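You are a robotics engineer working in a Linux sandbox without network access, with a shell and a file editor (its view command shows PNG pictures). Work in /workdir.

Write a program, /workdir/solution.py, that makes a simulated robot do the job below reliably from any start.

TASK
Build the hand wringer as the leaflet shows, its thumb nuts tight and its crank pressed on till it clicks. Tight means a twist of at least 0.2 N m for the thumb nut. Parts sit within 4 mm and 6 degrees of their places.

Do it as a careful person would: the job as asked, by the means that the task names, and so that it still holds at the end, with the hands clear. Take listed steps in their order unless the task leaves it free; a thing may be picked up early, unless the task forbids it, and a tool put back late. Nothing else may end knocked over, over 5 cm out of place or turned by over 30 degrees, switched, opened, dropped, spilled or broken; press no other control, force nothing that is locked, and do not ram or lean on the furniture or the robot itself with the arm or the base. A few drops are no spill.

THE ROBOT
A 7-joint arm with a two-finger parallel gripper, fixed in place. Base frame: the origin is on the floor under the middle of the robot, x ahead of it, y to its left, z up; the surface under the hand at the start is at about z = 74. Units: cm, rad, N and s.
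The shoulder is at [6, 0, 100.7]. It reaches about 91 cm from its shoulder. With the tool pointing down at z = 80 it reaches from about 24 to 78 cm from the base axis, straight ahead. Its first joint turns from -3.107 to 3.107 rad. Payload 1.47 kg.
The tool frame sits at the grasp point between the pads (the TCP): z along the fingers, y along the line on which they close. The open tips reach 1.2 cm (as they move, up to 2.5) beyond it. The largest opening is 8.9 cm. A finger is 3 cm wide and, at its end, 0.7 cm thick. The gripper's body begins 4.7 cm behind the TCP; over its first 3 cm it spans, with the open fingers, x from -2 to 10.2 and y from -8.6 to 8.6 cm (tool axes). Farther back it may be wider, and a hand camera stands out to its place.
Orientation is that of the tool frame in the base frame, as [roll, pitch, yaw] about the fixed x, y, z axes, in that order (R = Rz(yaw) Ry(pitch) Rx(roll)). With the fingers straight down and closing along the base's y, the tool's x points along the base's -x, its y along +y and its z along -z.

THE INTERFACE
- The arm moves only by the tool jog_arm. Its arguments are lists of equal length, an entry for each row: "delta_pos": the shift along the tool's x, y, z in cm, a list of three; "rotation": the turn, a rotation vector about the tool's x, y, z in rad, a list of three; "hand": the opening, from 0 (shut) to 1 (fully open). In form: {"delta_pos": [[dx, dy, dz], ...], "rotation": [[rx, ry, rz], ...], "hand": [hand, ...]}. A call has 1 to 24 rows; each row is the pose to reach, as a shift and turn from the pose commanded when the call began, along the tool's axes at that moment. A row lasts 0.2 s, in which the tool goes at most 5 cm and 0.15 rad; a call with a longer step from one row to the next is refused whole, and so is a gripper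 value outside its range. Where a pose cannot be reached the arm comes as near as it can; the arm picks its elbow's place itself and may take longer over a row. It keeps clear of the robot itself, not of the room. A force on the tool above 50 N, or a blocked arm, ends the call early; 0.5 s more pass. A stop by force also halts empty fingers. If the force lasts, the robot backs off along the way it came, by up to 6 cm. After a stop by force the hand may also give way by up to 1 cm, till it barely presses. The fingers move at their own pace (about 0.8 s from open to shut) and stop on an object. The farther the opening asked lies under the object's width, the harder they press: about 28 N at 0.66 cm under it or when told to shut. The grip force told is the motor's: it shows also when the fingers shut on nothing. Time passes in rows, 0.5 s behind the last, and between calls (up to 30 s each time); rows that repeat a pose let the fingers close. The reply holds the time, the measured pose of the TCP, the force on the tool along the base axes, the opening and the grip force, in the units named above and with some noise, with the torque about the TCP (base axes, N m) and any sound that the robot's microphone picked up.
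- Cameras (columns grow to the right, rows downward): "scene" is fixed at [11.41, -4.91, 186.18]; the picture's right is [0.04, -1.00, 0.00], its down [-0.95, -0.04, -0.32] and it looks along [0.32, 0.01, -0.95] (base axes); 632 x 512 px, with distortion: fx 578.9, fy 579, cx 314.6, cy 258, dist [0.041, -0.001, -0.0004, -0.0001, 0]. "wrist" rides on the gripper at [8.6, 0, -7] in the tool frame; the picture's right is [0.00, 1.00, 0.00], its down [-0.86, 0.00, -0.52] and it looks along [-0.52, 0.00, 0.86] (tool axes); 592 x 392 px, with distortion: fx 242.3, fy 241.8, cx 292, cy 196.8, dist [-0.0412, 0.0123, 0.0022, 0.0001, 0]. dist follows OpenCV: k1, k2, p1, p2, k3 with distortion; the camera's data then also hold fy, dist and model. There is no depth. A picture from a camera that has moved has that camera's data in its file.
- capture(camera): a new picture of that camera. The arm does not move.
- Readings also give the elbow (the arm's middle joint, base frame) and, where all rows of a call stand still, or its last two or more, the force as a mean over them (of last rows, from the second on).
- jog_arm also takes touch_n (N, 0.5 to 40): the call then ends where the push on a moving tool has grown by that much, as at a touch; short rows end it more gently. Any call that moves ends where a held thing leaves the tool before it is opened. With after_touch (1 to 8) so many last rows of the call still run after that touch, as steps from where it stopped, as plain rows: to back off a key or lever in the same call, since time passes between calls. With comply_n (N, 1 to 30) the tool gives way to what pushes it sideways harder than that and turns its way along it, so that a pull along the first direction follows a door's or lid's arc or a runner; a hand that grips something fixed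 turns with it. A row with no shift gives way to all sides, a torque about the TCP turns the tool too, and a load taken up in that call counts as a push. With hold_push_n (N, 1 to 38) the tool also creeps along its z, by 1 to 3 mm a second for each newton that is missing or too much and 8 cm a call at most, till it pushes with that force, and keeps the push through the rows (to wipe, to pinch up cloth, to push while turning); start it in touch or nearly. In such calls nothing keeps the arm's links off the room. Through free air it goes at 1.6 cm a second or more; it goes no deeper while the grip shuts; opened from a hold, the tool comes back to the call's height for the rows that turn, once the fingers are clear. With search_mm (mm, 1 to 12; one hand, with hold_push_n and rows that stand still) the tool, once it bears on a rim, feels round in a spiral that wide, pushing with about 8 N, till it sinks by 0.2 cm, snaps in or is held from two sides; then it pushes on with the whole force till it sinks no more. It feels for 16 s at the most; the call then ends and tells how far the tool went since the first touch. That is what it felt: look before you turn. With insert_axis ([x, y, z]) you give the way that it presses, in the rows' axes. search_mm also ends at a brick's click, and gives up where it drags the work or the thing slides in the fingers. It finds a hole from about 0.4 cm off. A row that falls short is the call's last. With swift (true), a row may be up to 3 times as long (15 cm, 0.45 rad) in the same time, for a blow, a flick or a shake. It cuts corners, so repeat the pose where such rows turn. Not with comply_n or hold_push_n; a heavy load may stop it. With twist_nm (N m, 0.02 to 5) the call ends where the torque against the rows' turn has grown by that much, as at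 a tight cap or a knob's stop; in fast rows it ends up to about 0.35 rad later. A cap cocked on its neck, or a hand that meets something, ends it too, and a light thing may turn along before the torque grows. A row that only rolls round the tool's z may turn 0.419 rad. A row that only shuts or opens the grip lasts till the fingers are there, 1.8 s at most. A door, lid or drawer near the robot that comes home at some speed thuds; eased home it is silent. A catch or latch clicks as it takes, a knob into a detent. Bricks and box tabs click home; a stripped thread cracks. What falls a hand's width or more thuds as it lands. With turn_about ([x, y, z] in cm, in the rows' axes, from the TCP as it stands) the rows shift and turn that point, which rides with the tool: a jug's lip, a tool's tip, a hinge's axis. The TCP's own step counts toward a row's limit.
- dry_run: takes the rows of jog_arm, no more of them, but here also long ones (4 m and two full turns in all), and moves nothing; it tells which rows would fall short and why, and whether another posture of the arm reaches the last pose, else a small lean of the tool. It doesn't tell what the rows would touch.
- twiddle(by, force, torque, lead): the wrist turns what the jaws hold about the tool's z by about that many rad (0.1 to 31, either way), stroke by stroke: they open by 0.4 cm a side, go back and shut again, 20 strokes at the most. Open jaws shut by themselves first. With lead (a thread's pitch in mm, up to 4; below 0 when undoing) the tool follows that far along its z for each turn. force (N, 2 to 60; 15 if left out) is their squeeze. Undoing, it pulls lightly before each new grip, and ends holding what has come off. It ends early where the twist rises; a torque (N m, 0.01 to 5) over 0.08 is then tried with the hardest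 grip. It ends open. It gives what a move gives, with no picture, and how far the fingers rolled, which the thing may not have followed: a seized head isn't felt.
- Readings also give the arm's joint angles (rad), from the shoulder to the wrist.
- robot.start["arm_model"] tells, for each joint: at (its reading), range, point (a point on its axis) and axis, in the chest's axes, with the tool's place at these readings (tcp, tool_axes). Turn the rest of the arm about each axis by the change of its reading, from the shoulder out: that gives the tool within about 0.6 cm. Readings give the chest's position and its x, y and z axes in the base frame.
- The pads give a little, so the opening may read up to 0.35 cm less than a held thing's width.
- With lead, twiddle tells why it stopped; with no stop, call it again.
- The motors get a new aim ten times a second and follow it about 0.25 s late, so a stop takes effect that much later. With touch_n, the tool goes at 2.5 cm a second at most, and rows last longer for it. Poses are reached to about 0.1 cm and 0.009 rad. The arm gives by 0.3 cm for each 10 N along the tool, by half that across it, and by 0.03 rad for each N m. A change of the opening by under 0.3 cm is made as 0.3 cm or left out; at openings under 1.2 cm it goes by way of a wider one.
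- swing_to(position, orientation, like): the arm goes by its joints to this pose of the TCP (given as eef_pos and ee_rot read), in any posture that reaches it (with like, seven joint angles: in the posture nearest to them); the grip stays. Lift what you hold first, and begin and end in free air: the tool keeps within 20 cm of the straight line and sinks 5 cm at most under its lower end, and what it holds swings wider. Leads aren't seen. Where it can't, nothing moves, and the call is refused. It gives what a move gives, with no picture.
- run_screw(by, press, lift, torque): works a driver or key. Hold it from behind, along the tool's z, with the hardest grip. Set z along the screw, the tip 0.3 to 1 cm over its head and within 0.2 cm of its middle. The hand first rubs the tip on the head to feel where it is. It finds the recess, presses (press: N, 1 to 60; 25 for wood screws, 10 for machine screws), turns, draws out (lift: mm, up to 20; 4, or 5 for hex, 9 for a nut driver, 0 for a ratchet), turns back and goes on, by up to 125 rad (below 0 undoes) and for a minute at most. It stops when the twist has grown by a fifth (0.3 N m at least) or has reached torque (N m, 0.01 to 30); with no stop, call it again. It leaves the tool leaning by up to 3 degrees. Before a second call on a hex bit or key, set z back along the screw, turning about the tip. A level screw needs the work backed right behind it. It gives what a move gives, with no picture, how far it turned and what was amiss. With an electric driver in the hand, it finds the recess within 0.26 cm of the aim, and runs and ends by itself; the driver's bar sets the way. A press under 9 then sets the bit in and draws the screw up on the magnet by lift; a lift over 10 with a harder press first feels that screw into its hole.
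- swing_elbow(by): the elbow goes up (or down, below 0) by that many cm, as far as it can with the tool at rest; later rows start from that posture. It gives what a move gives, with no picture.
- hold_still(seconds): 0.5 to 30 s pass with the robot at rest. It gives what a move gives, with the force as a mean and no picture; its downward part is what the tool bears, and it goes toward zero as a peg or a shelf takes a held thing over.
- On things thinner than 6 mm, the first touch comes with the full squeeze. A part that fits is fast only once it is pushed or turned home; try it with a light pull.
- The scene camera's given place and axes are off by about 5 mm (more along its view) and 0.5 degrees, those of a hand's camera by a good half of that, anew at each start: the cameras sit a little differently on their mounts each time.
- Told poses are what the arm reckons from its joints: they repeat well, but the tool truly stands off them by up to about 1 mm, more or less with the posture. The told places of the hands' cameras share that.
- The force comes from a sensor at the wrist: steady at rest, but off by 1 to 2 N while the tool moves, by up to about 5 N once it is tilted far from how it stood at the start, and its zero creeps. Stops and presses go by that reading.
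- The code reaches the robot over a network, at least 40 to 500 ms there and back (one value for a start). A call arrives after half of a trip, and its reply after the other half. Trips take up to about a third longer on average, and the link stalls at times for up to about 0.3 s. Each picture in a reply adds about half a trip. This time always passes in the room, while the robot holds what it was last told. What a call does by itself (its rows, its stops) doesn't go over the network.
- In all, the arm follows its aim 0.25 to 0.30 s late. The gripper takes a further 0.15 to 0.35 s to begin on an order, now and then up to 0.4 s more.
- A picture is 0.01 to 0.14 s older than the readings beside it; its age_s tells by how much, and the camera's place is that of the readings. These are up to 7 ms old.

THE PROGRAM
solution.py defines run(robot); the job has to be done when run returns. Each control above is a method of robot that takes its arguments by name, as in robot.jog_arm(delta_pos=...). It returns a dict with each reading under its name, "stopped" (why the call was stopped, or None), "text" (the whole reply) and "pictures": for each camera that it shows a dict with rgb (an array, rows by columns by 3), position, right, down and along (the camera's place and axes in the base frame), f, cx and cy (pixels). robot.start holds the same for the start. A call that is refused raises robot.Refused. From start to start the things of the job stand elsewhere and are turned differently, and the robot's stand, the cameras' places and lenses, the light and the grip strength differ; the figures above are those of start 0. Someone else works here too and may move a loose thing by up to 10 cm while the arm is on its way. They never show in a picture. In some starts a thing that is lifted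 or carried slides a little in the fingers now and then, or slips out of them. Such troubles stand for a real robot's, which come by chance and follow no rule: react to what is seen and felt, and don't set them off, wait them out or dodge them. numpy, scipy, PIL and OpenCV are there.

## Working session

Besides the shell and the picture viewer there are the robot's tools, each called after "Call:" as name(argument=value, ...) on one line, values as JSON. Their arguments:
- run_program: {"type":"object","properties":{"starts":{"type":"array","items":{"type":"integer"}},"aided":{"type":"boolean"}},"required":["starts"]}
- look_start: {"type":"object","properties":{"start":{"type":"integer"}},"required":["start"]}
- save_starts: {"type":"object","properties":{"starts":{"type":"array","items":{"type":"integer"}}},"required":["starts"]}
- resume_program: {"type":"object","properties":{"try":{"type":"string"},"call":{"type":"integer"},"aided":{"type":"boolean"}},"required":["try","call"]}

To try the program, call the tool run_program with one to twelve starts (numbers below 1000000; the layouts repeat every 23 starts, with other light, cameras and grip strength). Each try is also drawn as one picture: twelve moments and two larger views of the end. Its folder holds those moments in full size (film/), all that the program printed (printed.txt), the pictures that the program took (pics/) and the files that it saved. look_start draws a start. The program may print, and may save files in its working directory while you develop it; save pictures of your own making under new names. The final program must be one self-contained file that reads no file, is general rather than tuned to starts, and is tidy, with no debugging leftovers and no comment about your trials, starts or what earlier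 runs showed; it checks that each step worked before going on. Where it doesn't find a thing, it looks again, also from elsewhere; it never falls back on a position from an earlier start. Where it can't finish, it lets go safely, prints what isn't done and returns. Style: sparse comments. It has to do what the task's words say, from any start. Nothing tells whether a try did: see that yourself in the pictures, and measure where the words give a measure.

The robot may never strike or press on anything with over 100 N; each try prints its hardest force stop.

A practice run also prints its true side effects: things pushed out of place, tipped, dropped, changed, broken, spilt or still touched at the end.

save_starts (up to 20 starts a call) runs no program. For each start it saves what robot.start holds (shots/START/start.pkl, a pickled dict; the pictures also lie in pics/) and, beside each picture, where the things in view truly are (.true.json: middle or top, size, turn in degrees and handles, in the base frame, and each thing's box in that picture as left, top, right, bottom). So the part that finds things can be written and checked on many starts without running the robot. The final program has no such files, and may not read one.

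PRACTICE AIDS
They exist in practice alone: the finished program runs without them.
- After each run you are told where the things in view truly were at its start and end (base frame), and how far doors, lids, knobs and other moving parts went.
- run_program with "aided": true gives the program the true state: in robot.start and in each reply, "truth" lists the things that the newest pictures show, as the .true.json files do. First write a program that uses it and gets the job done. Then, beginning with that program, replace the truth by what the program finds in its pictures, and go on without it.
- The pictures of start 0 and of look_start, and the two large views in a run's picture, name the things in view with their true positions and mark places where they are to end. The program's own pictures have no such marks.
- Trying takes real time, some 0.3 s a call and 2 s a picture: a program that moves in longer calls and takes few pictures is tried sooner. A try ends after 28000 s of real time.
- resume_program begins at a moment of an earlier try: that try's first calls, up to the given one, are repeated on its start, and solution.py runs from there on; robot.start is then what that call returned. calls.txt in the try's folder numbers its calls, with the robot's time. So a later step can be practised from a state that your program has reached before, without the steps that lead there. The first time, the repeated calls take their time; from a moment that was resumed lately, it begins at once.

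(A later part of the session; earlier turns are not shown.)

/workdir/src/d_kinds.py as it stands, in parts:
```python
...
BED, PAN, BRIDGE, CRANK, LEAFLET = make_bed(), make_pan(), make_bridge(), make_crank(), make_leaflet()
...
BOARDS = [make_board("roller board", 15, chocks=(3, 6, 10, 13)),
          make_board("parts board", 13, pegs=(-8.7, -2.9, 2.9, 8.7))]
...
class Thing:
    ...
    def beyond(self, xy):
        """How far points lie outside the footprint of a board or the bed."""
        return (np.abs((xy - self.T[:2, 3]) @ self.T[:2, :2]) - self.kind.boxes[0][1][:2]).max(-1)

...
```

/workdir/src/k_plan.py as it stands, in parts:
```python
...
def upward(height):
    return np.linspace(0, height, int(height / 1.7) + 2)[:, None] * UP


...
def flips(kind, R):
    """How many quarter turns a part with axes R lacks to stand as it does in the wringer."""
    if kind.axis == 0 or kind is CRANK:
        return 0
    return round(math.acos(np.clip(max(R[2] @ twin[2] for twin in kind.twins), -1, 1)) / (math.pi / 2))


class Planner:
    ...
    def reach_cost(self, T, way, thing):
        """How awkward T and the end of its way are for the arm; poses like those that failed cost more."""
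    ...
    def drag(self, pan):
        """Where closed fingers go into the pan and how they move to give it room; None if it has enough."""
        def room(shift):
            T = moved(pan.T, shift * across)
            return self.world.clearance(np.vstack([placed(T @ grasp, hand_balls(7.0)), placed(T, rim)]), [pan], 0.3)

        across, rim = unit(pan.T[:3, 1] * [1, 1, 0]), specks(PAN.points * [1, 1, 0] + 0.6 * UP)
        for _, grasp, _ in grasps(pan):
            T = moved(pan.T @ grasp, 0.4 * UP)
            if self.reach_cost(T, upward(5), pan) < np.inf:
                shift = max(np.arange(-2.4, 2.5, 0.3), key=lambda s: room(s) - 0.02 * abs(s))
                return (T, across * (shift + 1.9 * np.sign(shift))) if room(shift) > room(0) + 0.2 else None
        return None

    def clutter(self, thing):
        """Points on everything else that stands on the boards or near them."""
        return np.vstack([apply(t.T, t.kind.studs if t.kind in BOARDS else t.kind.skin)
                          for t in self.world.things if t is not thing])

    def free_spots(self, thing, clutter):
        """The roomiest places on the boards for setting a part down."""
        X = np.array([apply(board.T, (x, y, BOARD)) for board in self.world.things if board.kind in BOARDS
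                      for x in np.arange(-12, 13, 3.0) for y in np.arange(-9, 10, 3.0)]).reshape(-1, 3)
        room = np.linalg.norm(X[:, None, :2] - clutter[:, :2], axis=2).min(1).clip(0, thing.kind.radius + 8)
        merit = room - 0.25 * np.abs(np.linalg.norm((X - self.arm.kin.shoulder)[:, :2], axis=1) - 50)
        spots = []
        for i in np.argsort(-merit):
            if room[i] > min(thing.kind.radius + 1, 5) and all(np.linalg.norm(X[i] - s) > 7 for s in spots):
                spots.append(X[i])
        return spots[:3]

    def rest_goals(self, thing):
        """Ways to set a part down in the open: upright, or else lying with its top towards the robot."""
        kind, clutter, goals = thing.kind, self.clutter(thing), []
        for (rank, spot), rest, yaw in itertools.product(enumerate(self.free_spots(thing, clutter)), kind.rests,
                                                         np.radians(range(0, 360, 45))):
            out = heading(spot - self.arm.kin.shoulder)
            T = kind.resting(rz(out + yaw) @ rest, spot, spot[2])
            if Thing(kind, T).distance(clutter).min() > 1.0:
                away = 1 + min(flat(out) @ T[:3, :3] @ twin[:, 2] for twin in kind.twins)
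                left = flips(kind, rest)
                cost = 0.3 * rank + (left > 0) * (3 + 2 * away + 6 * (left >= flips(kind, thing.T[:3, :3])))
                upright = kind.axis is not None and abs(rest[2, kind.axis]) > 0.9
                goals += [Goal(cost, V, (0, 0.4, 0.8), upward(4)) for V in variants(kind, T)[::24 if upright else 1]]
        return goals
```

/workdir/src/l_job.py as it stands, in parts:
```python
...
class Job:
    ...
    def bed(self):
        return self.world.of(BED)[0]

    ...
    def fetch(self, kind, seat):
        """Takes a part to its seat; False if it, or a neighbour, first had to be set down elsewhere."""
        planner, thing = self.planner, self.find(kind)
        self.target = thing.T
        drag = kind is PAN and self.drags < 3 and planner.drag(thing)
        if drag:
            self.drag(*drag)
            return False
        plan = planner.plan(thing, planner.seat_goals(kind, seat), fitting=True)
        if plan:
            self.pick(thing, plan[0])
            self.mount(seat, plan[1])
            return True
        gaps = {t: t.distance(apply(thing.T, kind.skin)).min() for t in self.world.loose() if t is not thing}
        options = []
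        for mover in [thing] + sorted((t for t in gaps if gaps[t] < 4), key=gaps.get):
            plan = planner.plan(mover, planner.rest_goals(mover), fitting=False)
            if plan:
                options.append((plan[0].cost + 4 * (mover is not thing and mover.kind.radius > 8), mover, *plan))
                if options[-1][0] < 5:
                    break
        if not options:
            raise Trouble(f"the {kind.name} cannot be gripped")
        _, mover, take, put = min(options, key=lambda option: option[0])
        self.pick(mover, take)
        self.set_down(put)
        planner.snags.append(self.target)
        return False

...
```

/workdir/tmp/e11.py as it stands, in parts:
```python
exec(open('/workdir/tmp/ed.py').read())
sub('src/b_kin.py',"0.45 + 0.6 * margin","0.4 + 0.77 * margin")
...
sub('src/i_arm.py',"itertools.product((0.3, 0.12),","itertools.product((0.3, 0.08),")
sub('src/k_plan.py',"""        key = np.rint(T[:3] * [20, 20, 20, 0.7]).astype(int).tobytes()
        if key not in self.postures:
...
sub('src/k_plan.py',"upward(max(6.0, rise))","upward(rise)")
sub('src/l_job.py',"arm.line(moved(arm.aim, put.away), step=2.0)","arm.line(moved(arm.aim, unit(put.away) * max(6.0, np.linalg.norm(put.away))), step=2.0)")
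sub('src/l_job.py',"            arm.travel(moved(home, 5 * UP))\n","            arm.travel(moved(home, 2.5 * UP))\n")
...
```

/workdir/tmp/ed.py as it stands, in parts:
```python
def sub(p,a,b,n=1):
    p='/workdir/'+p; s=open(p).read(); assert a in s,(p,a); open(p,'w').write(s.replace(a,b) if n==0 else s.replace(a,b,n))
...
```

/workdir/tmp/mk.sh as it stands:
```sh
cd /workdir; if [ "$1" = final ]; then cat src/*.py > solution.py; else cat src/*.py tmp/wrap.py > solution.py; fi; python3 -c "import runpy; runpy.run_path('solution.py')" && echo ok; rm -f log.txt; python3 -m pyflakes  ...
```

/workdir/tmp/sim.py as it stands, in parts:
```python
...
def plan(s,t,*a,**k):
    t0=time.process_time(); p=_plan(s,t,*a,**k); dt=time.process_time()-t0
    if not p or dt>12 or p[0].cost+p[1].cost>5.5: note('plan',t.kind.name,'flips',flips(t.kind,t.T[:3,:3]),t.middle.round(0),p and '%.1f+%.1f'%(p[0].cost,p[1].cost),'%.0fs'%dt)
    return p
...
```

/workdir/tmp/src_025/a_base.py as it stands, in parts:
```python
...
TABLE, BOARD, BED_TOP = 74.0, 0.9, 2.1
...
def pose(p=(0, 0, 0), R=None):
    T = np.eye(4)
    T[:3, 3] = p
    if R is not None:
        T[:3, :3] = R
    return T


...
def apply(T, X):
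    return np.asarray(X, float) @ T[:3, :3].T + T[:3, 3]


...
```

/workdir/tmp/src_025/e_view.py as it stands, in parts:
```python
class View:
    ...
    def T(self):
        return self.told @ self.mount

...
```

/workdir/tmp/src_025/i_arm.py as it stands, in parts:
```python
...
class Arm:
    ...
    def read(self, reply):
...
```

```bash
cd /workdir && export OMP_NUM_THREADS=1 OPENBLAS_NUM_THREADS=1 && cat tmp/why.py | head -40; cat src/c_shape.py | sed -n 1,101p; grep -n "BOARDS\b\|SCENERY" src/d_kinds.py; sed -n '/^class Thing/,$p' src/e_view.py src/f_fit.py src/d_kinds.py | head -50
```

```text
import sys; a=sys.argv[1:]; sys.argv=['x','-']
exec(open('/workdir/tmp/sim.py').read())
def failed(n,seed):
    n,th=pickle.load(open('/workdir/tmp/fail_%s_%s.pkl'%(n,seed),'rb')); st,_=world_of(n); r=Sim(st); job=Job(r); r.job=job
    for name,T,seat in th: t=Thing(KN[name],T); t.seat=seat; job.world.things.append(t)
    return job
def blocker(w,balls,skip=()):
    c=[(round(float((t.distance(balls[:,:3])-balls[:,3]).min()-t.kind.berth),2),t.kind.name[:8]) for t in w.things if t not in skip]+[(round(float((balls[:,2]-balls[:,3]).min()-TABLE),2),'table')]
    return min(c)
def why(job,t,most=14):
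    P=job.planner; print(t.kind.name,t.middle,'tilt %.0f'%tilt(t),'r%.0f'%np.linalg.norm((t.middle-job.arm.kin.shoulder)[:2]),[(o.kind.name[:6],round(float(o.distance(apply(t.T,t.kind.skin)).min()),1)) for o in job.world.things if o is not t and o.distance(apply(t.T,t.kind.skin)).min()<4])
    rows=[]
    for cost,g,wd in grasps(t):
        T=t.T@g; way=upward(clear_of(t,T,wd)); balls=np.vstack([placed(moved(T,s),hand_balls(round(min(OPEN,wd+.7),1))) for s in way])
        b=min(blocker(job.world,balls),blocker(job.world,placed(T,hand_balls(round(wd,1))),[t])); rc=P.reach_cost(T,way,t)
        rows.append((rc==np.inf,-b[0],'%.1f w%.1f lean %.0f %s'%(cost,wd,math.degrees(math.acos(-T[2,2])),apply(g,(0,0,tip(wd))).round(1)),b,'reach %.1f'%rc))
    print(len(rows),'grasps',sum(not r[0] for r in rows),'reachable')
    for r in sorted(rows)[:most]: print('   ',*r[2:])
if a and a[0]!='-':
    job=failed(a[0],a[1])
    for t in job.world.loose():
        if t.kind.name.startswith(a[2]): why(job,t,int(a[3]) if len(a)>3 else 6)


class Shape:
    """A part's edges, round outlines and solids, in its own axes."""

    def __init__(self, step=0.3):
        self.step = step
        self.points, self.tangents = np.zeros((0, 3)), np.zeros((0, 3))
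        self.cones, self.boxes, self.rounds = [], [], []

    def add(self, points, tangents):
        self.points = np.vstack([self.points, points])
        self.tangents = np.vstack([self.tangents, np.broadcast_to(tangents, points.shape)])

    def fractions(self, length):
        n = max(2, int(length / self.step + 0.37))
        return ((np.arange(n) + 0.7) / (n + 0.4))[:, None]

    def line(self, a, b):
        a, b = np.array(a, float), np.array(b, float)
        self.add(a + (b - a) * self.fractions(np.linalg.norm(b - a)), unit(b - a))

    def ring(self, centre, axis, radius, start=0.0, sweep=2 * math.pi, n=24):
        u, v = np.eye(3)[(axis + 1) % 3], np.eye(3)[(axis + 2) % 3]
        a = (start + sweep * (np.arange(n) + 0.5) / n)[:, None]
        self.add(centre + radius * (np.cos(a) * u + np.sin(a) * v), np.cos(a) * v - np.sin(a) * u)

    def outline(self, corners, z):
        for a, b in zip(corners, corners[1:] + corners[:1]):
            self.line((*a, z), (*b, z))

    def prism(self, corners, lo, hi):
        self.outline(corners, lo)
        self.outline(corners, hi)
        for c in corners:
            self.line((*c, lo), (*c, hi))

    def box(self, lo, hi):
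        self.boxes.append((np.array(lo, float), np.array(hi, float)))

    def rod(self, centre, axis, lo, hi, radius, end_radius=None, rings=(0, 1)):
        ends = [np.array(centre, float) + np.eye(3)[axis] * t for t in (lo, hi)]
        radii = (radius, end_radius or radius)
        f = self.fractions(hi - lo)
        self.cones.append((ends[0] + (ends[1] - ends[0]) * f, axis, radii[0] + (radii[1] - radii[0]) * f))
        self.rounds.append((np.array(centre, float), axis, lo, hi, sum(radii) / 2))
        for i in rings:
            self.ring(ends[i], axis, radii[i], n=24 if radius > 0.6 else 12)

    def edges(self, eye):
        """Points and tangents of all edges, with the outlines of round solids as seen from `eye`."""
        points, tangents = [self.points], [self.tangents]
        for spine, axis, radius in self.cones:
            a = np.eye(3)[axis]
            d = (eye - spine[0]) * (1 - a)
            s = np.minimum(radius / (np.linalg.norm(d) + 1e-9), 1.0)
            d = unit(d)
            side = np.cross(a, d)
            for sign in (-1, 1):
                points.append(spine + radius * (s * d + sign * np.sqrt(1 - s * s) * side))
                tangents.append(np.broadcast_to(a, spine.shape))
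        return np.vstack(points), np.vstack(tangents)

    def entry(self, X, D, grow=0.0):
        """The least t >= 0 at which each ray X + t D is inside a solid; inf if it never is."""
        D = np.where(np.abs(D) < 1e-9, 1e-9, D)
        X = np.broadcast_to(X, D.shape)
        best = np.full(len(D), np.inf)
        for lo, hi in self.boxes:
            g = np.maximum(grow, (lo - hi) * 0.45)
            a, b = (lo - g - X) / D, (hi + g - X) / D
            near, far = np.maximum(np.minimum(a, b).max(1), 0), np.maximum(a, b).min(1)
            best = np.where(near < far, np.minimum(best, near), best)
        for centre, axis, lo, hi, radius in self.rounds:
            Y = X - centre
            i, j = (axis + 1) % 3, (axis + 2) % 3
            A = D[:, i] ** 2 + D[:, j] ** 2
            B = D[:, i] * Y[:, i] + D[:, j] * Y[:, j]
            root = np.sqrt(np.maximum(B * B - A * (Y[:, i] ** 2 + Y[:, j] ** 2 - (radius + grow) ** 2), 0))
            a, b = (lo - grow - Y[:, axis]) / D[:, axis], (hi + grow - Y[:, axis]) / D[:, axis]
            near = np.maximum(np.maximum(np.minimum(a, b), (-B - root) / A), 0)
            far = np.minimum(np.maximum(a, b), (-B + root) / A)
            best = np.where(near < far, np.minimum(best, near), best)
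        return best

    def distance(self, X):
        """Distance of points from the solids, negative inside."""
        best = np.full(len(X), np.inf)
        for lo, hi in self.boxes:
            d = np.maximum(lo - X, X - hi)
            best = np.minimum(best, np.linalg.norm(np.maximum(d, 0), axis=1) + np.minimum(d.max(1), 0))
        for centre, axis, lo, hi, radius in self.rounds:
            Y = X - centre
            a = np.maximum(lo - Y[:, axis], Y[:, axis] - hi)
            r = np.hypot(Y[:, (axis + 1) % 3], Y[:, (axis + 2) % 3]) - radius
            best = np.minimum(best, np.hypot(np.maximum(a, 0), np.maximum(r, 0)) + np.minimum(np.maximum(a, r), 0))
        return best


def rectangle(x, y):
    return [(-x, -y), (x, -y), (x, y), (-x, y)]
221:BOARDS = [make_board("roller board", 15, chocks=(3, 6, 10, 13)),
223:SCENERY = [LEAFLET] + BOARDS
class Thing:
    def __init__(self, kind, T):
        self.kind, self.T = kind, T
        self.score, self.evidence, self.seat = 0.0, 0.0, None

    @property
    def middle(self):
        return apply(self.T, self.kind.middle)

    def distance(self, X):
        return self.kind.distance(apply(inv(self.T), X))

    def beyond(self, xy):
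        """How far points lie outside the footprint of a board or the bed."""
        return (np.abs((xy - self.T[:2, 3]) @ self.T[:2, :2]) - self.kind.boxes[0][1][:2]).max(-1)

    def entry(self, X, D, grow=0.0):
        back = inv(self.T)
        return self.kind.entry(apply(back, X), D @ back[:3, :3].T, grow)

    def clashes(self, other):
        if np.linalg.norm(self.middle - other.middle) > self.kind.radius + other.kind.radius:
            return False
        return any(b.distance(apply(a.T, a.kind.marrow)).min() < -0.15 for a, b in ((self, other), (other, self)))
```

```bash
cd /workdir && cat src/i_arm.py src/j_sight.py
```

```text
class Lost(Trouble):
    """The held part left the fingers."""

    def __init__(self, thing):
        super().__init__(f"the {thing.kind.name} slipped out of the fingers")
        self.thing = thing


class NoWay(Trouble):
    """The arm cannot get to a pose."""


class Arm:
    """Moves the hand, keeping it and its load clear of what is known."""

    def __init__(self, robot, world):
        self.robot, self.world, self.kin = robot, world, Kinematics(robot.start)
        self.load, self.grasp = None, None
        self.read(robot.start)
        self.aim = self.T
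        self.opening = 0.0 if self.reply["gripper_force"] > 10 else min(OPEN, self.width)

    def read(self, reply):
        self.reply = reply
        self.T = pose(reply["eef_pos"], Rotation.from_euler("xyz", reply["ee_rot"]).as_matrix())
        self.q, self.width = np.array(reply["joint angles"]), reply["grip_width"]
        self.force = np.array(reply.get("mean force", reply["ft_force"]))
        self.stopped, self.heard = reply["stopped"] or "", str(reply.get("heard", ""))
        if self.load:
            self.load.T = self.T @ inv(self.grasp)

    def after(self, reply, goal):
        self.read(reply)
        fell_short = apart(self.T, goal)[0] > 0.3 + 0.04 * np.linalg.norm(self.force)
        self.aim = self.T if self.stopped or fell_short else goal
        if self.load and ("left the tool" in self.stopped or (self.opening == 0 and self.width < 0.5)):
            lost, self.load = self.load, None
            raise Lost(lost)
        return not self.stopped

    def rows(self, poses, **options):
        """Runs through the poses; False if something stopped the tool."""
        for i in range(0, len(poses), 24):
            steps = [inv(self.aim) @ T for T in poses[i:i + 24]]
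            reply = self.robot.jog_arm(delta_pos=[D[:3, 3].tolist() for D in steps],
                                       rotation=[rotvec(D[:3, :3]).tolist() for D in steps],
                                       hand=[self.opening / OPEN] * len(steps), **options)
            if not self.after(reply, poses[i:i + 24][-1]):
                return False
        return True

    def line(self, T, step=3.0, rest=0, **options):
        start, (far, angle) = self.aim, apart(self.aim, T)
        n = int(max(far / step, angle / 0.12)) + 1
        done = self.rows([between(start, T, (i + 1) / n) for i in range(n)] + [T] * rest, **options)
        if "as far along" in self.stopped:
            self.aim = between(start, T, (self.T - start)[:3, 3] @ (T - start)[:3, 3] / (far * far + 1e-9))
        return done

    def grip(self, opening):
        if min(OPEN, opening) != self.opening:
            self.opening = min(OPEN, opening)
            self.rows([self.aim] * 3)

    def release(self, opening):
        self.load = None
        self.grip(opening)

    def twiddle(self, by, **options):
        self.load = None
        self.read(self.robot.twiddle(by=by, **options))
        self.aim, self.opening = self.T, self.width

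    def bulk(self, T, q=None):
        """The hand at T, with its load and forearm, as balls."""
        balls = [placed(T, hand_balls(round(self.width, 1)))]
        if self.load:
            balls.append(specks(apply(T @ inv(self.grasp), self.load.kind.skin)))
        if q is not None:
            balls.append(self.kin.links(q))
        return np.vstack(balls)

    def room(self, T, q=None):
        return self.world.clearance(self.bulk(T, q), skip=[self.load])

    def can_stand(self, T):
        q = self.kin.solve(T, self.q)
        return q is not None and self.room(T, q) >= 2.0

    @staticmethod
    def stations(A, B):
        far, angle = apart(A, B)
        return [between(A, B, f) for f in np.linspace(0, 1, int(max(far / 2.5, angle / 0.12)) + 2)]

    def clear_line(self, A, B, margin):
        needed = min(margin, self.room(A) - 0.15, self.room(B) - 0.15)
        return all(self.room(T) >= needed for T in self.stations(A, B)[1:-1])

    def steer(self, T):
        """Goes straight to T: fast in the open, feeling its way near things."""
        poses = self.stations(self.aim, T)
        near = np.array([self.room(P) < 2.0 for P in poses])
        for careful, leg in itertools.groupby(zip(near[:-1] | near[1:], poses[1:]), lambda pair: pair[0]):
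            if not self.rows([P for _, P in leg], **({"touch_n": 12} if careful else {})):
                self.line(moved(self.aim, 1.5 * unit((poses[0] - poses[-1])[:3, 3])), step=0.5)
                raise NoWay("the way was blocked")

    def gate(self, T, height):
        """A pose at `height` or more over T, drawn in or out as far as needed, and its joints."""
        inward = -unit((T[:3, 3] - self.kin.shoulder) * [1, 1, 0])
        for margin, pull in itertools.product((0.3, 0.08), (0, 3, -3, 6, -6, 10, 15)):
            G = moved(T, UP * max(0.0, height - T[2, 3]) + inward * pull)
            q = self.kin.solve(G, self.q, margin)
            if q is not None and self.clear_line(T, G, 1.0):
                return G, q
        return None, None

    def sweep(self, a, b):
        """Waypoints for going by the joints from a to b; None if that passes close to anything."""
        n = int(np.abs(b - a).max() / 0.05) + 2
        path = [a + (b - a) * f for f in np.linspace(0, 1, n)]
        poses = [self.kin.forward(q)[0] for q in path]
        if any(self.world.headroom(self.bulk(T, q)) < 0 or self.room(T, q) < 3.0 for T, q in zip(poses, path)):
            return None
        for pieces in range(1, 6):
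            marks = np.linspace(0, n - 1, pieces + 1).round().astype(int)
            if all(self.bow(poses[i:j + 1]) < 9 for i, j in zip(marks, marks[1:])):
                break
        return [(poses[i], path[i]) for i in marks[1:]]

    @staticmethod
    def bow(poses):
        X = np.array([T[:3, 3] for T in poses])
        sag = min(X[0, 2], X[-1, 2]) - X[:, 2].min()
        return max(np.linalg.norm(X - np.linspace(X[0], X[-1], len(X)), axis=1).max(), 3 * sag)

    def swing(self, T, q, halvings=2):
        try:
            reply = self.robot.swing_to(position=T[:3, 3].tolist(), like=q.tolist(),
                                        orientation=Rotation.from_matrix(T[:3, :3]).as_euler("xyz").tolist())
        except self.robot.Refused as why:
            if halvings:
                half = (self.q + q) / 2
                self.swing(self.kin.forward(half)[0], half, halvings - 1)
                self.swing(T, q, halvings - 1)
            elif self.clear_line(self.aim, T, 2.0):
                self.steer(T)
            else:
                raise NoWay(f"a swing was refused: {why}")
            return
        if not self.after(reply, T):
            raise NoWay(f"a swing was stopped: {self.stopped}")

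    def travel(self, T):
        """Goes to T through free air."""
        q = self.kin.stretch(T, self.q)
        if q is None:
            raise NoWay("a pose is out of reach")
        if np.abs(q - self.q).max() > 0.9 or apart(self.aim, T)[0] > 18 or not self.clear_line(self.aim, T, 2.0):
            self.cross(T)
        for _ in range(2):
            if apart(self.aim, self.T)[0] > 0.25:
                self.aim = self.T
            if max(apart(self.aim, T)) > 0.005:
                self.steer(T)
        if apart(self.T, T)[0] > 0.5:
            raise NoWay("the arm fell short")

    def get_to(self, T):
        try:
            self.travel(T)
        except NoWay:
            return False
        return True

    def cross(self, T):
        for height in np.arange(min(self.aim[2, 3], T[2, 3]), TABLE + 45, 3.0):
            (A, _), (B, b) = self.gate(self.aim, height), self.gate(T, height)
            if A is None or B is None:
                continue
            stops = self.sweep(self.kin.descend(A, self.q, self.q, 0.0, True), b)
            if stops:
                if apart(self.aim, A)[0] > 0.01:
                    self.steer(A)
                for stop in stops[:-1] + [(B, b)]:
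                    self.swing(*stop)
                return
        raise NoWay("there is no free way")


def eye_pose(target, yaw, tilt, distance):
    """The tool pose that shows `target` from `distance`, the camera facing `yaw` and tilted up by `tilt`."""
    R = downward(yaw, tilt - CAMERA_TILT)
    ray = flat(yaw) * math.sin(tilt - 0.1) - UP * math.cos(tilt - 0.1)
    return pose(np.asarray(target) - distance * ray - R @ CAMERA, R)


def fits(T, seat):
    return all(np.less(apart(T, seat), (0.33, 0.1)))


class Sight:
    """Takes pictures with the hand's camera and keeps the world up to date."""

    def __init__(self, robot, arm, world):
        self.robot, self.arm, self.world = robot, arm, world
        self.mount, self.tone, self.searches = np.eye(4), None, 0
        self.recent, self.likenesses, self.grasp = [], [], None
        self.shift = np.array(robot.start["pictures"]["wrist"]["position"]) - apply(arm.T, CAMERA)
        scene = robot.start["pictures"]["scene"]
        eye, along = np.array(scene["position"]), np.array(scene["along"])
        self.centre = eye + along * (TABLE - eye[2]) / along[2]

    def snap(self):
        view = View(self.robot.capture(camera="wrist")["pictures"]["wrist"], self.mount, self.shift)
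        view.hide_hand(self.arm.width)
        if self.tone is not None:
            view.colours = colour_maps(view.rgb, self.tone)
        if self.arm.load:
            self.arm.load.T = view.tool @ inv(self.arm.grasp)
        return view

    def outward(self, point):
        return heading(point - self.arm.kin.shoulder)

    def visit(self, poses, most=99):
        """Pictures from those of the poses that the arm can get to."""
        views = []
        for T in poses:
            if len(views) < most and self.arm.can_stand(T) and self.arm.get_to(T):
                views.append(self.snap())
        return views

    def sweep(self, radius, height, degrees):
        angles = self.outward(self.centre) + np.radians(degrees)
        if wrap(self.outward(self.arm.T[:3, 3]) - angles.mean()) > 0:
            angles = angles[::-1]
        foot = np.r_[self.arm.kin.shoulder[:2], TABLE]
        return self.visit(eye_pose(foot + flat(a) * radius, a + math.pi, 0.0, height) for a in angles)

    def survey(self):
        """Calibrates the hand's camera and finds everything on the table."""
        world = self.world
        self.arm.grip(OPEN)
        views = self.sweep(53, 40, (-48, -24, 0, 24, 48))
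        if len(views) < 3:
            raise Trouble("the table cannot be looked over")
        hand_view = copy.copy(views[0])
        hand_view.rgb = np.sort([v.rgb for v in views], axis=0)[-2]
        hand_view.free = np.ones_like(hand_view.free)
        place_camera(hand_view)
        calibrate(hand_view, [], [], [], (3, 2, 1.5))
        self.tone = table_tone(views)
        for view in views:
            view.hide_hand(OPEN)
            view.colours = colour_maps(view.rgb, self.tone)
        self.find_leaflet(views)
        world.detect(views, [BED] + BOARDS, self.centre, 70)
        while not world.of(BED):
            self.search([BED])
        bed = world.of(BED)[0]
        facing = self.outward(bed.middle) + math.pi
        near = self.visit(eye_pose(bed.T[:3, 3] + 6 * UP, facing + a, 0.35, 31) for a in (-1.9, 0, 1.9))
        calibrate(hand_view, [bed], views + near, world.things, (4, 3, 2, 2, 1.5, 1.5))
        for kinds in (PARTS[:4], PARTS[4:]):
            world.detect(views, kinds, self.centre, 70)

    def find_leaflet(self, views):
        pictures = [reply["pictures"]["scene"] for reply in (self.robot.start, self.robot.capture(camera="scene"))]
        scenes = [View(picture, np.eye(4), 0) for picture in pictures]
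        for view in scenes:
            view.colours = colour_maps(view.rgb, table_tone(scenes))
        for group in (scenes, views):
            if not self.world.of(LEAFLET):
                self.world.detect(group, [LEAFLET], self.centre, 60)

    def search(self, kinds):
        """Looks over the whole table again, from other places each time."""
        self.searches += 1
        if self.searches > 8:
            raise Trouble(f"the {kinds[0].name} is nowhere to be seen")
        radius, height = ((45, 33), (62, 33), (53, 40), (38, 35))[(self.searches - 1) % 4]
        views = self.sweep(radius, height, np.arange(-60, 61, 20) + (7, -7, 0)[self.searches % 3])
        if views:
            self.world.detect(views, kinds, self.centre, 85)

    def viewpoints(self, thing, distance):
        """Tool poses round a thing, those first from which most of it shows."""
        X = apply(thing.T, thing.kind.marrow[:40])
        others = [t for t in self.world.things if t is not thing and t is not self.arm.load]
        options = []
        for rank, (turned, tilt) in enumerate(((0.7, 0.45), (-0.7, 0.45), (1.3, 0.35), (-1.3, 0.35), (0.0, 0.35),
                                               (0.0, 0.0), (0.9, -0.15), (-0.9, -0.15), (0.0, -0.3), (0.0, -0.55))):
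            T = eye_pose(thing.middle, self.outward(thing.middle) + math.pi + turned, tilt, distance)
            hidden = np.any([t.entry(X, apply(T, CAMERA) - X) < 1 for t in others], axis=0).mean()
            options.append((0.05 * rank + hidden, T))
        return [T for _, T in sorted(options, key=lambda option: option[0])]

    def close_views(self, thing):
        distance = 21 + 0.6 * max(0.0, thing.kind.radius - 5)
        self.recent = self.visit(self.viewpoints(thing, distance) + self.viewpoints(thing, distance + 9), 2)
        return self.recent

    def look(self, thing):
        """Looks closely at a loose thing and its neighbours; gives it as it lies now, or None."""
        world, kind = self.world, thing.kind
        views = self.close_views(thing)
        near = {t.kind for t in world.loose() if t.distance(thing.middle[None])[0] < 10 + kind.radius}
        for group, radius in ((PARTS[:4], 13), (PARTS[4:], 8 + 0.5 * kind.radius)):
            kinds = [k for k in group if k in near or k is kind or len(world.of(k)) < k.count]
            if kinds and views:
                world.detect(views, kinds, thing.middle, radius, close=True)
        if thing in world.things:
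            world.things.remove(thing)
        thing = self.nearest(kind, thing.middle, 4.0)
        if thing and views and kind.radius < 8:
            world.try_leaning(thing, views)
        return thing

    def nearest(self, kind, point, within):
        found = [(np.linalg.norm((t.middle - point)[:2]), t) for t in self.world.loose() if t.kind is kind]
        return min((f for f in found if f[0] < within), key=lambda f: f[0], default=(0, None))[1]

    def look_around(self, kind, point):
        """Looks for a part that has gone from near `point`."""
        foot = np.r_[point[:2], TABLE]
        options = ((0.8, 0.3), (-0.8, 0.3), (0.0, 0.0), (0.0, -0.35), (0.8, -0.2), (-0.8, -0.2))
        views = self.visit((eye_pose(foot, self.outward(foot) + math.pi + a, tilt, 34) for a, tilt in options), 3)
        if views:
            self.world.detect(views, [kind], foot, 22)

    def refit(self, thing, views, firm, higher=0.0):
        """A copy of the thing, fitted to the pictures and scored; None if too little of it is in view."""
        others = [t for t in self.world.things if t is not thing]
        guess = Thing(thing.kind, moved(thing.T, higher * UP))
        refine(guess, views, others, firm, (4, 3, 2, 1.5, 1.5))
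        return guess if judge(guess, views, others) else None

    def confirm(self, thing):
        """Fits a part to one more picture; False if it is not where it was seen."""
        view, firm = self.snap(), firmness(0.1, 0.01, spin=0.03)
        now = self.refit(thing, [view], firm)
        if now and now.score < 0.2:
            return False
        thing.T = (self.refit(thing, self.recent + [view], firm) or thing).T
        return True

    def check_seat(self, thing):
        """A part that was just let go, as the pictures show it; None if it is not to be seen there."""
        for look in (lambda: [self.snap()], lambda: self.close_views(thing)):
            views, seen = look(), None
            self.track_bed(views)
            for higher in (0.0, 0.6, 1.2):
                guess = self.refit(thing, views, firmness(0.15, 0.05, 0.25), higher)
                if guess and guess.score > (seen.score + 0.05 if seen else 0.2):
                    seen = guess
                if seen and fits(seen.T, thing.T):
                    return seen
        return seen

    def memorise(self):
        """Fits the gripped part to a picture and learns the edges that it shows."""
        view, load = self.snap(), self.arm.load
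        refine(load, [view], [], slackness(view.tool, 0.06, 0.06, 0.02), (3, 2, 1.5))
        self.grasp = self.arm.grasp = inv(load.T) @ view.tool
        self.likenesses = [(kind, share / (edges_met(view, Thing(kind, load.T)) + 3))
                           for kind, share in ((likeness(view, load, self.world.things), 0.7), (load.kind, 0.3))]

    def check_load(self, view):
        """Measures how the held part has slid in the fingers; False if that cannot be made out."""
        load, (x, y, z) = self.arm.load, view.tool[:3, :3].T
        load.T = view.tool @ inv(self.grasp)
        pads, angle = apply(view.tool, (0, 0, 1.5)), min(0.4, 1.5 / load.kind.radius)
        pivot = np.r_[np.cross(y, load.middle - pads), y]
        aside, deeper, fall = (np.r_[d, 0, 0, 0] for d in (x, z, unit(y * y[2] - UP)))
        fine = lattice((aside, 0.2, 13), (deeper, 0.2, 13), (pivot, angle / 4, 13))
        guesses = []
        for spans in ((), ((pivot, angle, 41), (fall, 0.15, 5)), ((fall, 1.0, 41), (pivot, angle / 3, 13)),
                      ((aside, 0.4, 11), (deeper, 0.4, 11), (pivot, angle / 2, 15)),
                      ((aside, 1.0, 17), (deeper, 1.0, 17), (pivot, angle, 13))):
            guess = Thing(self.likenesses[0][0], load.T)
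            if spans:
                leap(guess, [view], [], lattice(*spans), 34)
                leap(guess, [view], [], fine, 8, 0.75)
            refine(guess, [view], [], slackness(view.tool, 0.1, 0.2, 0.03), (3, 2, 1.5, 1.5))
            guess.score = sum(weight * edges_met(view, Thing(kind, guess.T)) for kind, weight in self.likenesses)
            slide = np.linalg.norm(apply(guess.T @ inv(load.T), pads) - pads)
            guess.evidence = guess.score - 0.08 * slide - 0.6 * apart(guess.T, load.T)[1] - 0.05 * bool(spans)
            guesses.append(guess)
        best = max(guesses, key=lambda guess: guess.evidence)
        load.score = best.score
        if best.score < 0.33:
            return False
        load.T, self.arm.grasp = best.T, inv(best.T) @ view.tool
        if best is not guesses[0]:
            self.grasp = self.arm.grasp
        return True

    def track_bed(self, views):
        """Fits the bed to new pictures; False if they do not show it where it was."""
        seen = self.refit(self.world.of(BED)[0], views, firmness(0.04, 1e-4, 0.04, 0.002))
        if not seen or seen.score < 0.25:
            return False
        self.world.move_bed(seen.T)
        return True

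    def find_bed(self):
        """Finds the bed again, with what is built on it, looking past the held part."""
        world, here = self.world, self.arm.aim
        if self.track_bed(self.visit((moved(here, here[:3, 1] * side + 5 * UP) for side in (12, -12)), 1)):
            return
        bed = world.of(BED)[0]
        foot = bed.T[:3, 3]
        poses = ((eye_pose(foot, self.outward(foot) + math.pi + a, 0.2, 40), side) for a, side in
                 ((-1.0, 16), (-1.0, -16), (1.0, 16), (1.0, -16), (0.0, 16), (0.0, -16)))
        views = self.visit((T @ pose((0, side, 0)) for T, side in poses), 4)
        built = [t for t in world.things if t.seat is not None]
        rest = [t for t in world.things if t is not bed and t not in built and t is not self.arm.load]
        best = Thing(BED, bed.T)
        for guess in [best] + list(world.guess(views, [BED], foot, 16, False, [])):
            if guess.T[:3, 0] @ bed.T[:3, 0] < 0:
                guess.T = guess.T @ pose(R=rz(math.pi))
            for _ in range(2):
                world.settle(guess, views, rest + [Thing(t.kind, guess.T @ t.seat) for t in built], False)
            best = max(best, guess, key=lambda t: t.evidence)
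        if best.score < 0.25:
            raise Trouble("the bed is not to be seen")
        world.move_bed(best.T)
```

```bash
cd /workdir && export OMP_NUM_THREADS=1 OPENBLAS_NUM_THREADS=1 && cp -r src tmp/src_029 && cat > tmp/e12.py <<'EOF'
exec(open('/workdir/tmp/ed.py').read())
s=open('src/k_plan.py').read()
i=s.index('    def free_spots'); j=s.index('    def rest_goals')
s=s[:i]+'''    def free_spots(self, thing, clutter):
        """The roomiest places for setting a part down: on the boards, or on the table between them and the bed."""
        bases = [t for t in self.world.things if t.kind in BOARDS + [BED]]
        area = cv2.convexHull(np.vstack([apply(t.T, t.kind.hull)[:, :2] for t in bases]).astype(np.float32))
        xy = np.array([p for p in itertools.product(range(-90, 90, 2), repeat=2)
                       if cv2.pointPolygonTest(area, p, True) > 0], float)
        out = np.min([base.beyond(xy) for base in bases], axis=0)
        X, size = np.c_[xy, TABLE + BOARD * (out < 0)], min(thing.kind.radius + 1, 5)
        room = np.linalg.norm(X[:, None, :2] - clutter[:, :2], axis=2).min(1).clip(0, thing.kind.radius + 8)
        far = np.abs(np.linalg.norm((X - self.arm.kin.shoulder)[:, :2], axis=1) - 50)
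        merit, spots = room - 0.25 * far - 0.5 * np.maximum(0, far - 14) - 2 * (out > 0), []
        for i in np.argsort(-merit):
            if min(room[i], abs(out[i]) + 2) > size and all(np.linalg.norm(X[i] - s) > 7 for s in spots):
                spots.append(X[i])
        return spots[:3]

'''+s[j:]
s+='''
    def relocation(self, thing):
        """A plan for setting a part down elsewhere; if there is one, one that brings it nearer to upright."""
        goals, left = self.rest_goals(thing), flips(thing.kind, thing.T[:3, :3])
        better = [goal for goal in goals if flips(thing.kind, goal.pose[:3, :3]) < left]
        return (better and self.plan(thing, better, fitting=False)) or self.plan(thing, goals, fitting=False)
'''
open('src/k_plan.py','w').write(s)
sub('src/l_job.py','plan = planner.plan(mover, planner.rest_goals(mover), fitting=False)','plan = planner.relocation(mover)')
sub('src/k_plan.py','''            if self.reach_cost(T, upward(5), pan) < np.inf:
                shift = max(np.arange(-2.4, 2.5, 0.3), key=lambda s: room(s) - 0.02 * abs(s))
                return (T, across * (shift + 1.9 * np.sign(shift))) if room(shift) > room(0) + 0.2 else None
''','''            shift = max(np.arange(-2.4, 2.5, 0.3), key=lambda s: room(s) - 0.02 * abs(s))
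            stroke = across * (shift + 1.9 * np.sign(shift))
            if self.reach_cost(T, np.vstack([upward(5), stroke]), pan) < np.inf:
                return (T, stroke) if room(shift) > room(0) + 0.2 else None
''')
EOF
python3 tmp/e12.py && bash tmp/mk.sh && sed -n 195,226p src/d_kinds.py; (python3 tmp/sim.py 1 261 254 > tmp/s1.txt 2>&1 &  python3 tmp/sim.py 1 260 266 > tmp/s2.txt 2>&1; wait); cat tmp/s1.txt tmp/s2.txt | head -80
```

```text
ok
    k = Kind("fingers", 1, "black", 0.1)
    k.box((-2, -5, -8), (3, 5, -4.7))
    for side in (-1, 1):
        k.line((1.56, side * 4.7, 1.01), (1.56, side * 5.1, 1.01))
        k.line((1.1, side * 4.39, 0.97), (-1.1, side * 4.39, 0.97))
        k.line((-1.3, side * 4.39, 0.8), (-1.3, side * 4.39, -1.2))
        k.line((1.56, side * 5.15, 1.0), (1.56, side * 5.15, 0.0))
    return k


def make_board(name, half_width, pegs=(), chocks=()):
    k = Kind(name, 1, "wood", 0.8)
    k.box((-17, -half_width, 0), (17, half_width, BOARD))
    k.outline(rectangle(17, half_width), BOARD)
    for y in pegs:
        k.rod((2.5, y, 0), 2, BOARD, BOARD + 1.0, 0.25, rings=(1,))
        k.twins, k.lookalike = [np.eye(3)], pose(R=rz(math.pi))
    studs = [(2.5, y) for y in pegs] + [corner for x in (6, 8) for y in chocks for corner in rectangle(x, y)]
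    k.studs = np.array([(x, y, BOARD + 0.4) for x, y in studs])
    return k


BED, PAN, BRIDGE, CRANK, LEAFLET = make_bed(), make_pan(), make_bridge(), make_crank(), make_leaflet()
PEDESTAL, WOOD, PRESSURE = make_pedestal(), make_wood(), make_pressure()
DRIVE, IDLE, SPRING, NUT = make_drive(), make_idle(), make_spring(), make_nut()
FINGERS = make_fingers()
BOARDS = [make_board("roller board", 15, chocks=(3, 6, 10, 13)),
          make_board("parts board", 13, pegs=(-8.7, -2.9, 2.9, 8.7))]
SCENERY = [LEAFLET] + BOARDS
PARTS = [BRIDGE, DRIVE, IDLE, PAN, PEDESTAL, WOOD, PRESSURE, CRANK, NUT, SPRING]


== 261 layout 8 seed 1 ok missing 0 calls 406 t1254 cpu71
    plan drip pan flips 0 [44. 43. 75.] 5.6+0.0 0s 
    plan thumb nut flips 2 [45. -5. 75.] None 0s 
    plan thumb nut flips 2 [45. -5. 75.] 2.6+7.8 12s 
    set down thumb nut flips 1 drop 0.8 7.8 
    plan thumb nut flips 1 [ 42. -28.  76.] None 0s 
    set down thumb nut flips 0 drop 0.8 3.3 
== 254 layout 1 seed 1 ok missing 0 calls 361 t1175 cpu75
    plan pressure block flips 0 [77. 18. 76.] 5.2+0.3 11s 
    plan spring flips 0 [75. 28. 76.] 1.4+1.2 21s 
    plan spring flips 1 [55. 36. 76.] 3.1+2.9 9s 
== 260 layout 7 seed 1 ok missing 0 calls 457 t1344 cpu125
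    plan pedestal block flips 2 [55. 18. 77.] None 6s 
    plan pedestal block flips 2 [55. 18. 77.] 1.9+6.4 30s 
    set down pedestal block flips 1 drop 0 6.4 
    plan thumb nut flips 2 [68. 25. 76.] None 0s 
    plan thumb nut flips 2 [68. 25. 76.] 2.6+9.0 42s 
    set down thumb nut flips 1 drop 0.8 9.0 
    plan thumb nut flips 1 [60.  8. 76.] None 0s 
    set down thumb nut flips 0 drop 0.8 2.2 
    plan crank flips 0 [72. 37. 76.] None 1s 
    set down crank flips 0 drop 0.4 0.8 
== 266 layout 13 seed 1 ok missing 0 calls 368 t1194 cpu83
    plan spring flips 0 [77. 13. 75.] 1.0+0.8 15s 
    plan spring flips 0 [76. 23. 76.] 0.9+1.0 19s 
    plan crank flips 0 [72. 30. 76.] None 1s 
    set down crank flips 0 drop 0 0.6 
```

```bash
cd /workdir && export OMP_NUM_THREADS=1 OPENBLAS_NUM_THREADS=1 && cat > tmp/e13.py <<'EOF'
exec(open('/workdir/tmp/ed.py').read())
s=open('src/k_plan.py').read()
i=s.index('    def free_spots'); j=s.index('    def rest_goals')
s=s[:i]+'''    def free_spots(self, thing, clutter):
        """The roomiest places for setting a part down: on the boards, or on the table between them and the bed."""
        bases, radius = [t for t in self.world.things if t.kind in BOARDS + [BED]], thing.kind.radius
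        area = cv2.convexHull(np.vstack([apply(t.T, t.kind.hull)[:, :2] for t in bases]).astype(np.float32))
        xy = np.array([p for p in itertools.product(range(-90, 90, 2), repeat=2)
                       if cv2.pointPolygonTest(area, p, True) > 0], float)
        out = np.min([base.beyond(xy) for base in bases], axis=0)
        X = np.c_[xy, TABLE + BOARD * (out < 0)][(out > radius + 0.5) | (out < -4)]
        room = np.linalg.norm(X[:, None, :2] - clutter[:, :2], axis=2).min(1).clip(0, radius + 8)
        far = np.abs(np.linalg.norm((X - self.arm.kin.shoulder)[:, :2], axis=1) - 50)
        merit, spots = room - 0.25 * far - 0.5 * np.maximum(0, far - 14) - 2 * (X[:, 2] == TABLE), []
        for i in np.argsort(-merit):
            if room[i] > min(radius + 1, 5) and all(np.linalg.norm(X[i] - s) > 7 for s in spots):
                spots.append(X[i])
        return spots[:3]

'''+s[j:]
open('src/k_plan.py','w').write(s)
EOF
python3 tmp/e13.py && bash tmp/mk.sh && (python3 tmp/sim.py 2 261 255 257 258 > tmp/s1.txt 2>&1 &  python3 tmp/sim.py 2 260 259 262 264 > tmp/s2.txt 2>&1; wait); cat tmp/s1.txt tmp/s2.txt | head -90
```

```text
ok
== 261 layout 8 seed 2 ok missing 0 calls 372 t1209 cpu50
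    plan pedestal block flips 1 [41. -6. 75.] 3.1+4.0 3s 
    LOWQ1 [ 0.17 -0.9   0.08  2.95  1.23 -0.01  0.57] line_up 
    LOWQ1 [ 0.82 -0.93 -0.34  2.96  1.86 -0.38  1.2 ] line_up 
== 255 layout 2 seed 2 ok missing 0 calls 369 t1194 cpu54
    plan spring flips 1 [47. 25. 75.] 2.6+3.9 4s 
== 257 layout 4 seed 2 ok missing 0 calls 358 t1182 cpu58
== 258 layout 5 seed 2 FAIL the crank cannot be gripped crank missing 0 calls 372 t1207 cpu55
    plan thumb nut flips 1 [48. 19. 75.] None 0s 
    plan thumb nut flips 1 [48. 19. 75.] 5.4+1.9 3s 
    CLOSE 0.28 steer travel thumb nut 
    CLOSE 0.23 steer travel thumb nut 
    set down thumb nut flips 0 drop 0.8 1.9 
    plan crank flips 0 [53. 28. 75.] None 0s x20
    !! the crank cannot be gripped ['fetch', 'step', 'step'] x10
== 260 layout 7 seed 2 ok missing 0 calls 450 t1326 cpu113
    plan pedestal block flips 1 [48. 20. 76.] None 7s 
    set down pedestal block flips 0 drop 0 2.0 
    plan pedestal block flips 0 [54. 48. 76.] 1.3+0.9 17s 
    plan spring flips 0 [78. 27. 76.] 1.3+1.3 27s 
    plan thumb nut flips 1 [51. 41. 75.] None 0s 
    plan thumb nut flips 1 [51. 41. 75.] None 1s 
    plan thumb nut flips 1 [51. 41. 75.] 0.7+9.0 1s 
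    set down thumb nut flips 1 drop 0 9.0 
    plan thumb nut flips 1 [50. 24. 76.] None 0s 
    JUMP steer [-0.9  -0.02  1.42  2.58  0.14  0.04  3.03] [-1.36 -0.24  2.01  2.47  1.18  0.12  2.21] 
    set down thumb nut flips 0 drop 0.8 2.3 
    plan crank flips 0 [72. 37. 76.] None 1s 
    set down crank flips 0 drop 0.4 0.8 
== 259 layout 6 seed 2 ok missing 0 calls 405 t1261 cpu103
    plan pedestal block flips 0 [78. -1. 76.] 1.2+1.1 16s 
    plan spring flips 0 [77. 12. 76.] 1.6+0.8 15s 
    plan thumb nut flips 2 [55.  7. 76.] None 0s 
    plan thumb nut flips 2 [55.  7. 76.] 2.2+8.8 20s 
    set down thumb nut flips 1 drop 0.8 8.8 
    plan thumb nut flips 1 [54. 14. 76.] None 0s 
    set down thumb nut flips 0 drop 0.8 1.9 
    plan crank flips 0 [76. 26. 76.] None 1s 
    set down crank flips 0 drop 0 0.6 
== 262 layout 9 seed 2 ok missing 0 calls 419 t1286 cpu83
    plan pedestal block flips 2 [50.  3. 76.] None 6s 
    plan pedestal block flips 2 [50.  3. 76.] 0.8+6.0 5s 
    set down pedestal block flips 1 drop 0 6.0 
    plan thumb nut flips 2 [ 55. -20.  76.] None 0s 
    plan thumb nut flips 2 [ 55. -20.  76.] 2.6+7.4 16s 
    set down thumb nut flips 1 drop 0.8 7.4 
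    plan thumb nut flips 1 [ 42. -28.  76.] None 0s 
    plan thumb nut flips 1 [ 42. -28.  76.] 2.0+3.7 4s 
    set down thumb nut flips 0 drop 0.8 3.7 
== 264 layout 11 seed 2 ok missing 0 calls 397 t1234 cpu61
    plan thumb nut flips 1 [ 47. -13.  76.] None 0s 
    set down thumb nut flips 0 drop 0.8 2.1 
```

```bash
cd /workdir && export OMP_NUM_THREADS=1 OPENBLAS_NUM_THREADS=1 && python3 tmp/why.py 258 2 crank 10 2>&1 | head -20; sed -n '/^def make_crank/,/^def make_leaflet/p' src/d_kinds.py; sed -n 1,60p src/d_kinds.py
```

```text
crank [52.55 27.96 75.06] tilt 90 r54 [('bed', 0.7), ('parts ', 0.0), ('pedest', 3.2)]
66 grasps 46 reachable
    2.0 w6.7 lean 45 [ 2.3  0.3 -2.3] (-0.34, 'bed') reach 0.2
    2.0 w6.7 lean 45 [ 2.3  0.3 -2.3] (-0.34, 'bed') reach 0.7
    0.5 w5.6 lean 0 [ 3.7 -0.7 -4.6] (-0.36, 'parts bo') reach 0.1
    0.8 w5.6 lean 21 [ 3.7 -0.3 -4.4] (-0.4, 'parts bo') reach 0.1
    0.8 w5.6 lean 21 [ 3.7 -0.3 -4.4] (-0.4, 'parts bo') reach 0.8
    1.0 w5.6 lean 30 [ 3.7 -0.1 -4.3] (-0.4, 'parts bo') reach 0.1
    1.0 w5.6 lean 30 [ 3.7 -0.1 -4.3] (-0.4, 'parts bo') reach 0.8
    1.3 w5.6 lean 37 [ 3.7  0.1 -4.2] (-0.4, 'parts bo') reach 0.7
    1.3 w5.6 lean 37 [ 3.7  0.1 -4.2] (-0.4, 'parts bo') reach 1.4
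    1.9 w6.7 lean 37 [ 2.2  0.1 -2.3] (-0.4, 'bed') reach 0.2
def make_crank():
    k = Kind("crank", 1, "red brown", 0.25)
    k.rod((0, 0, 0), 0, 0, 1.83, 1.06)
    k.ring((0, 0, 0), 0, 0.61, n=12)
    k.box((0.92, -0.7, -4.6), (1.52, 0.7, 0))
    for x, y in itertools.product((0.92, 1.52), (-0.7, 0.7)):
        k.line((x, y, -0.9), (x, y, -3.9))
    k.rod((0, 0, -4.6), 0, 0.84, 1.56, 0.95)
    k.rod((0, 0, -4.6), 0, 1.7, 3.0, 0.75, 0.88, rings=())
    k.rod((0, 0, -4.6), 0, 3.0, 4.5, 0.88, 1.0, rings=())
    k.rod((0, 0, -4.6), 0, 4.5, 6.0, 1.0, 1.05, rings=())
    k.rod((0, 0, -4.6), 0, 6.0, 6.47, 0.86, rings=(1,))
    k.rests = [rx(math.pi / 2), rx(-math.pi / 2)]
    k.grips = [Grip(2, 6.7, [(x, 0, -2.27) for x in (1.8, 2.2)], deeper=(0.67,)),
               Grip(0, 5.63, [(3.655, 0, -4.6)], deeper=(0.67,))]
    k.twins = [np.eye(3)]
    return k


def make_leaflet():


# The closing direction (None: any across the part's axis), the width, and where the fingertips may go:
# spots on the part, with shifts across the fingers and along them.
Grip = collections.namedtuple("Grip", "across width spots sideways deeper", defaults=((0.0,), (0.0,)))


class Kind(Shape):
    """A kind of part: its shape, colours, ways of lying, like turns and places to grip."""

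    def __init__(self, name, count, colours, step, axis=None):
        super().__init__(step)
        self.name, self.count, self.colours, self.axis = name, count, colours.split(), axis
        self.rests, self.twins, self.grips = [np.eye(3)], [np.eye(3), rz(math.pi)], []
        self.lookalike, self.berth = None, 0.0

    def hull(self):
        points = [np.array(list(itertools.product(*zip(lo, hi)))) for lo, hi in self.boxes]
        rims = Shape()
        for centre, axis, lo, hi, radius in self.rounds:
            for t in (lo, hi):
                rims.ring(centre + np.eye(3)[axis] * t, axis, radius, start=-math.pi / 16, n=16)
        return np.vstack(points + [rims.points])

    def middle(self):
        return (self.hull.min(0) + self.hull.max(0)) / 2

    def radius(self):
        return np.linalg.norm(self.hull - self.middle, axis=1).max()

    def skin(self):
        return np.vstack([self.hull, self.edges(np.array([70.0, 80.0, 90.0]))[0][::3]])

    def marrow(self):
        X = self.middle + np.ptp(self.hull, axis=0) * (np.random.default_rng(0).random((1500, 3)) - 0.5)
        return X[self.distance(X) < -0.18][:120]

    def resting(self, R, xy, level):
        """The pose with axes R whose middle is over xy and whose lowest point is at `level`."""
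        return pose([*(np.asarray(xy[:2]) - (R @ self.middle)[:2]), level - (self.hull @ R[2]).min()], R)


def make_bed():
    k = Kind("bed", 1, "green", 0.6)
    k.box((-14.5, -6.5, 0), (14.5, 6.5, 2.0))
    k.outline(rectangle(14.43, 6.45), 2.0)
    k.outline(rectangle(9.37, 3.17), 2.36)
    k.outline(rectangle(9.11, 2.91), 2.36)
    for x, y in rectangle(ROD_X, ROD_Y):
        k.rod((x, y, 0), 2, 2.0, ROD_TOP, 0.4, rings=(1,))
    return k


def make_pan():
    k = Kind("drip pan", 1, "pale", 0.5)
```

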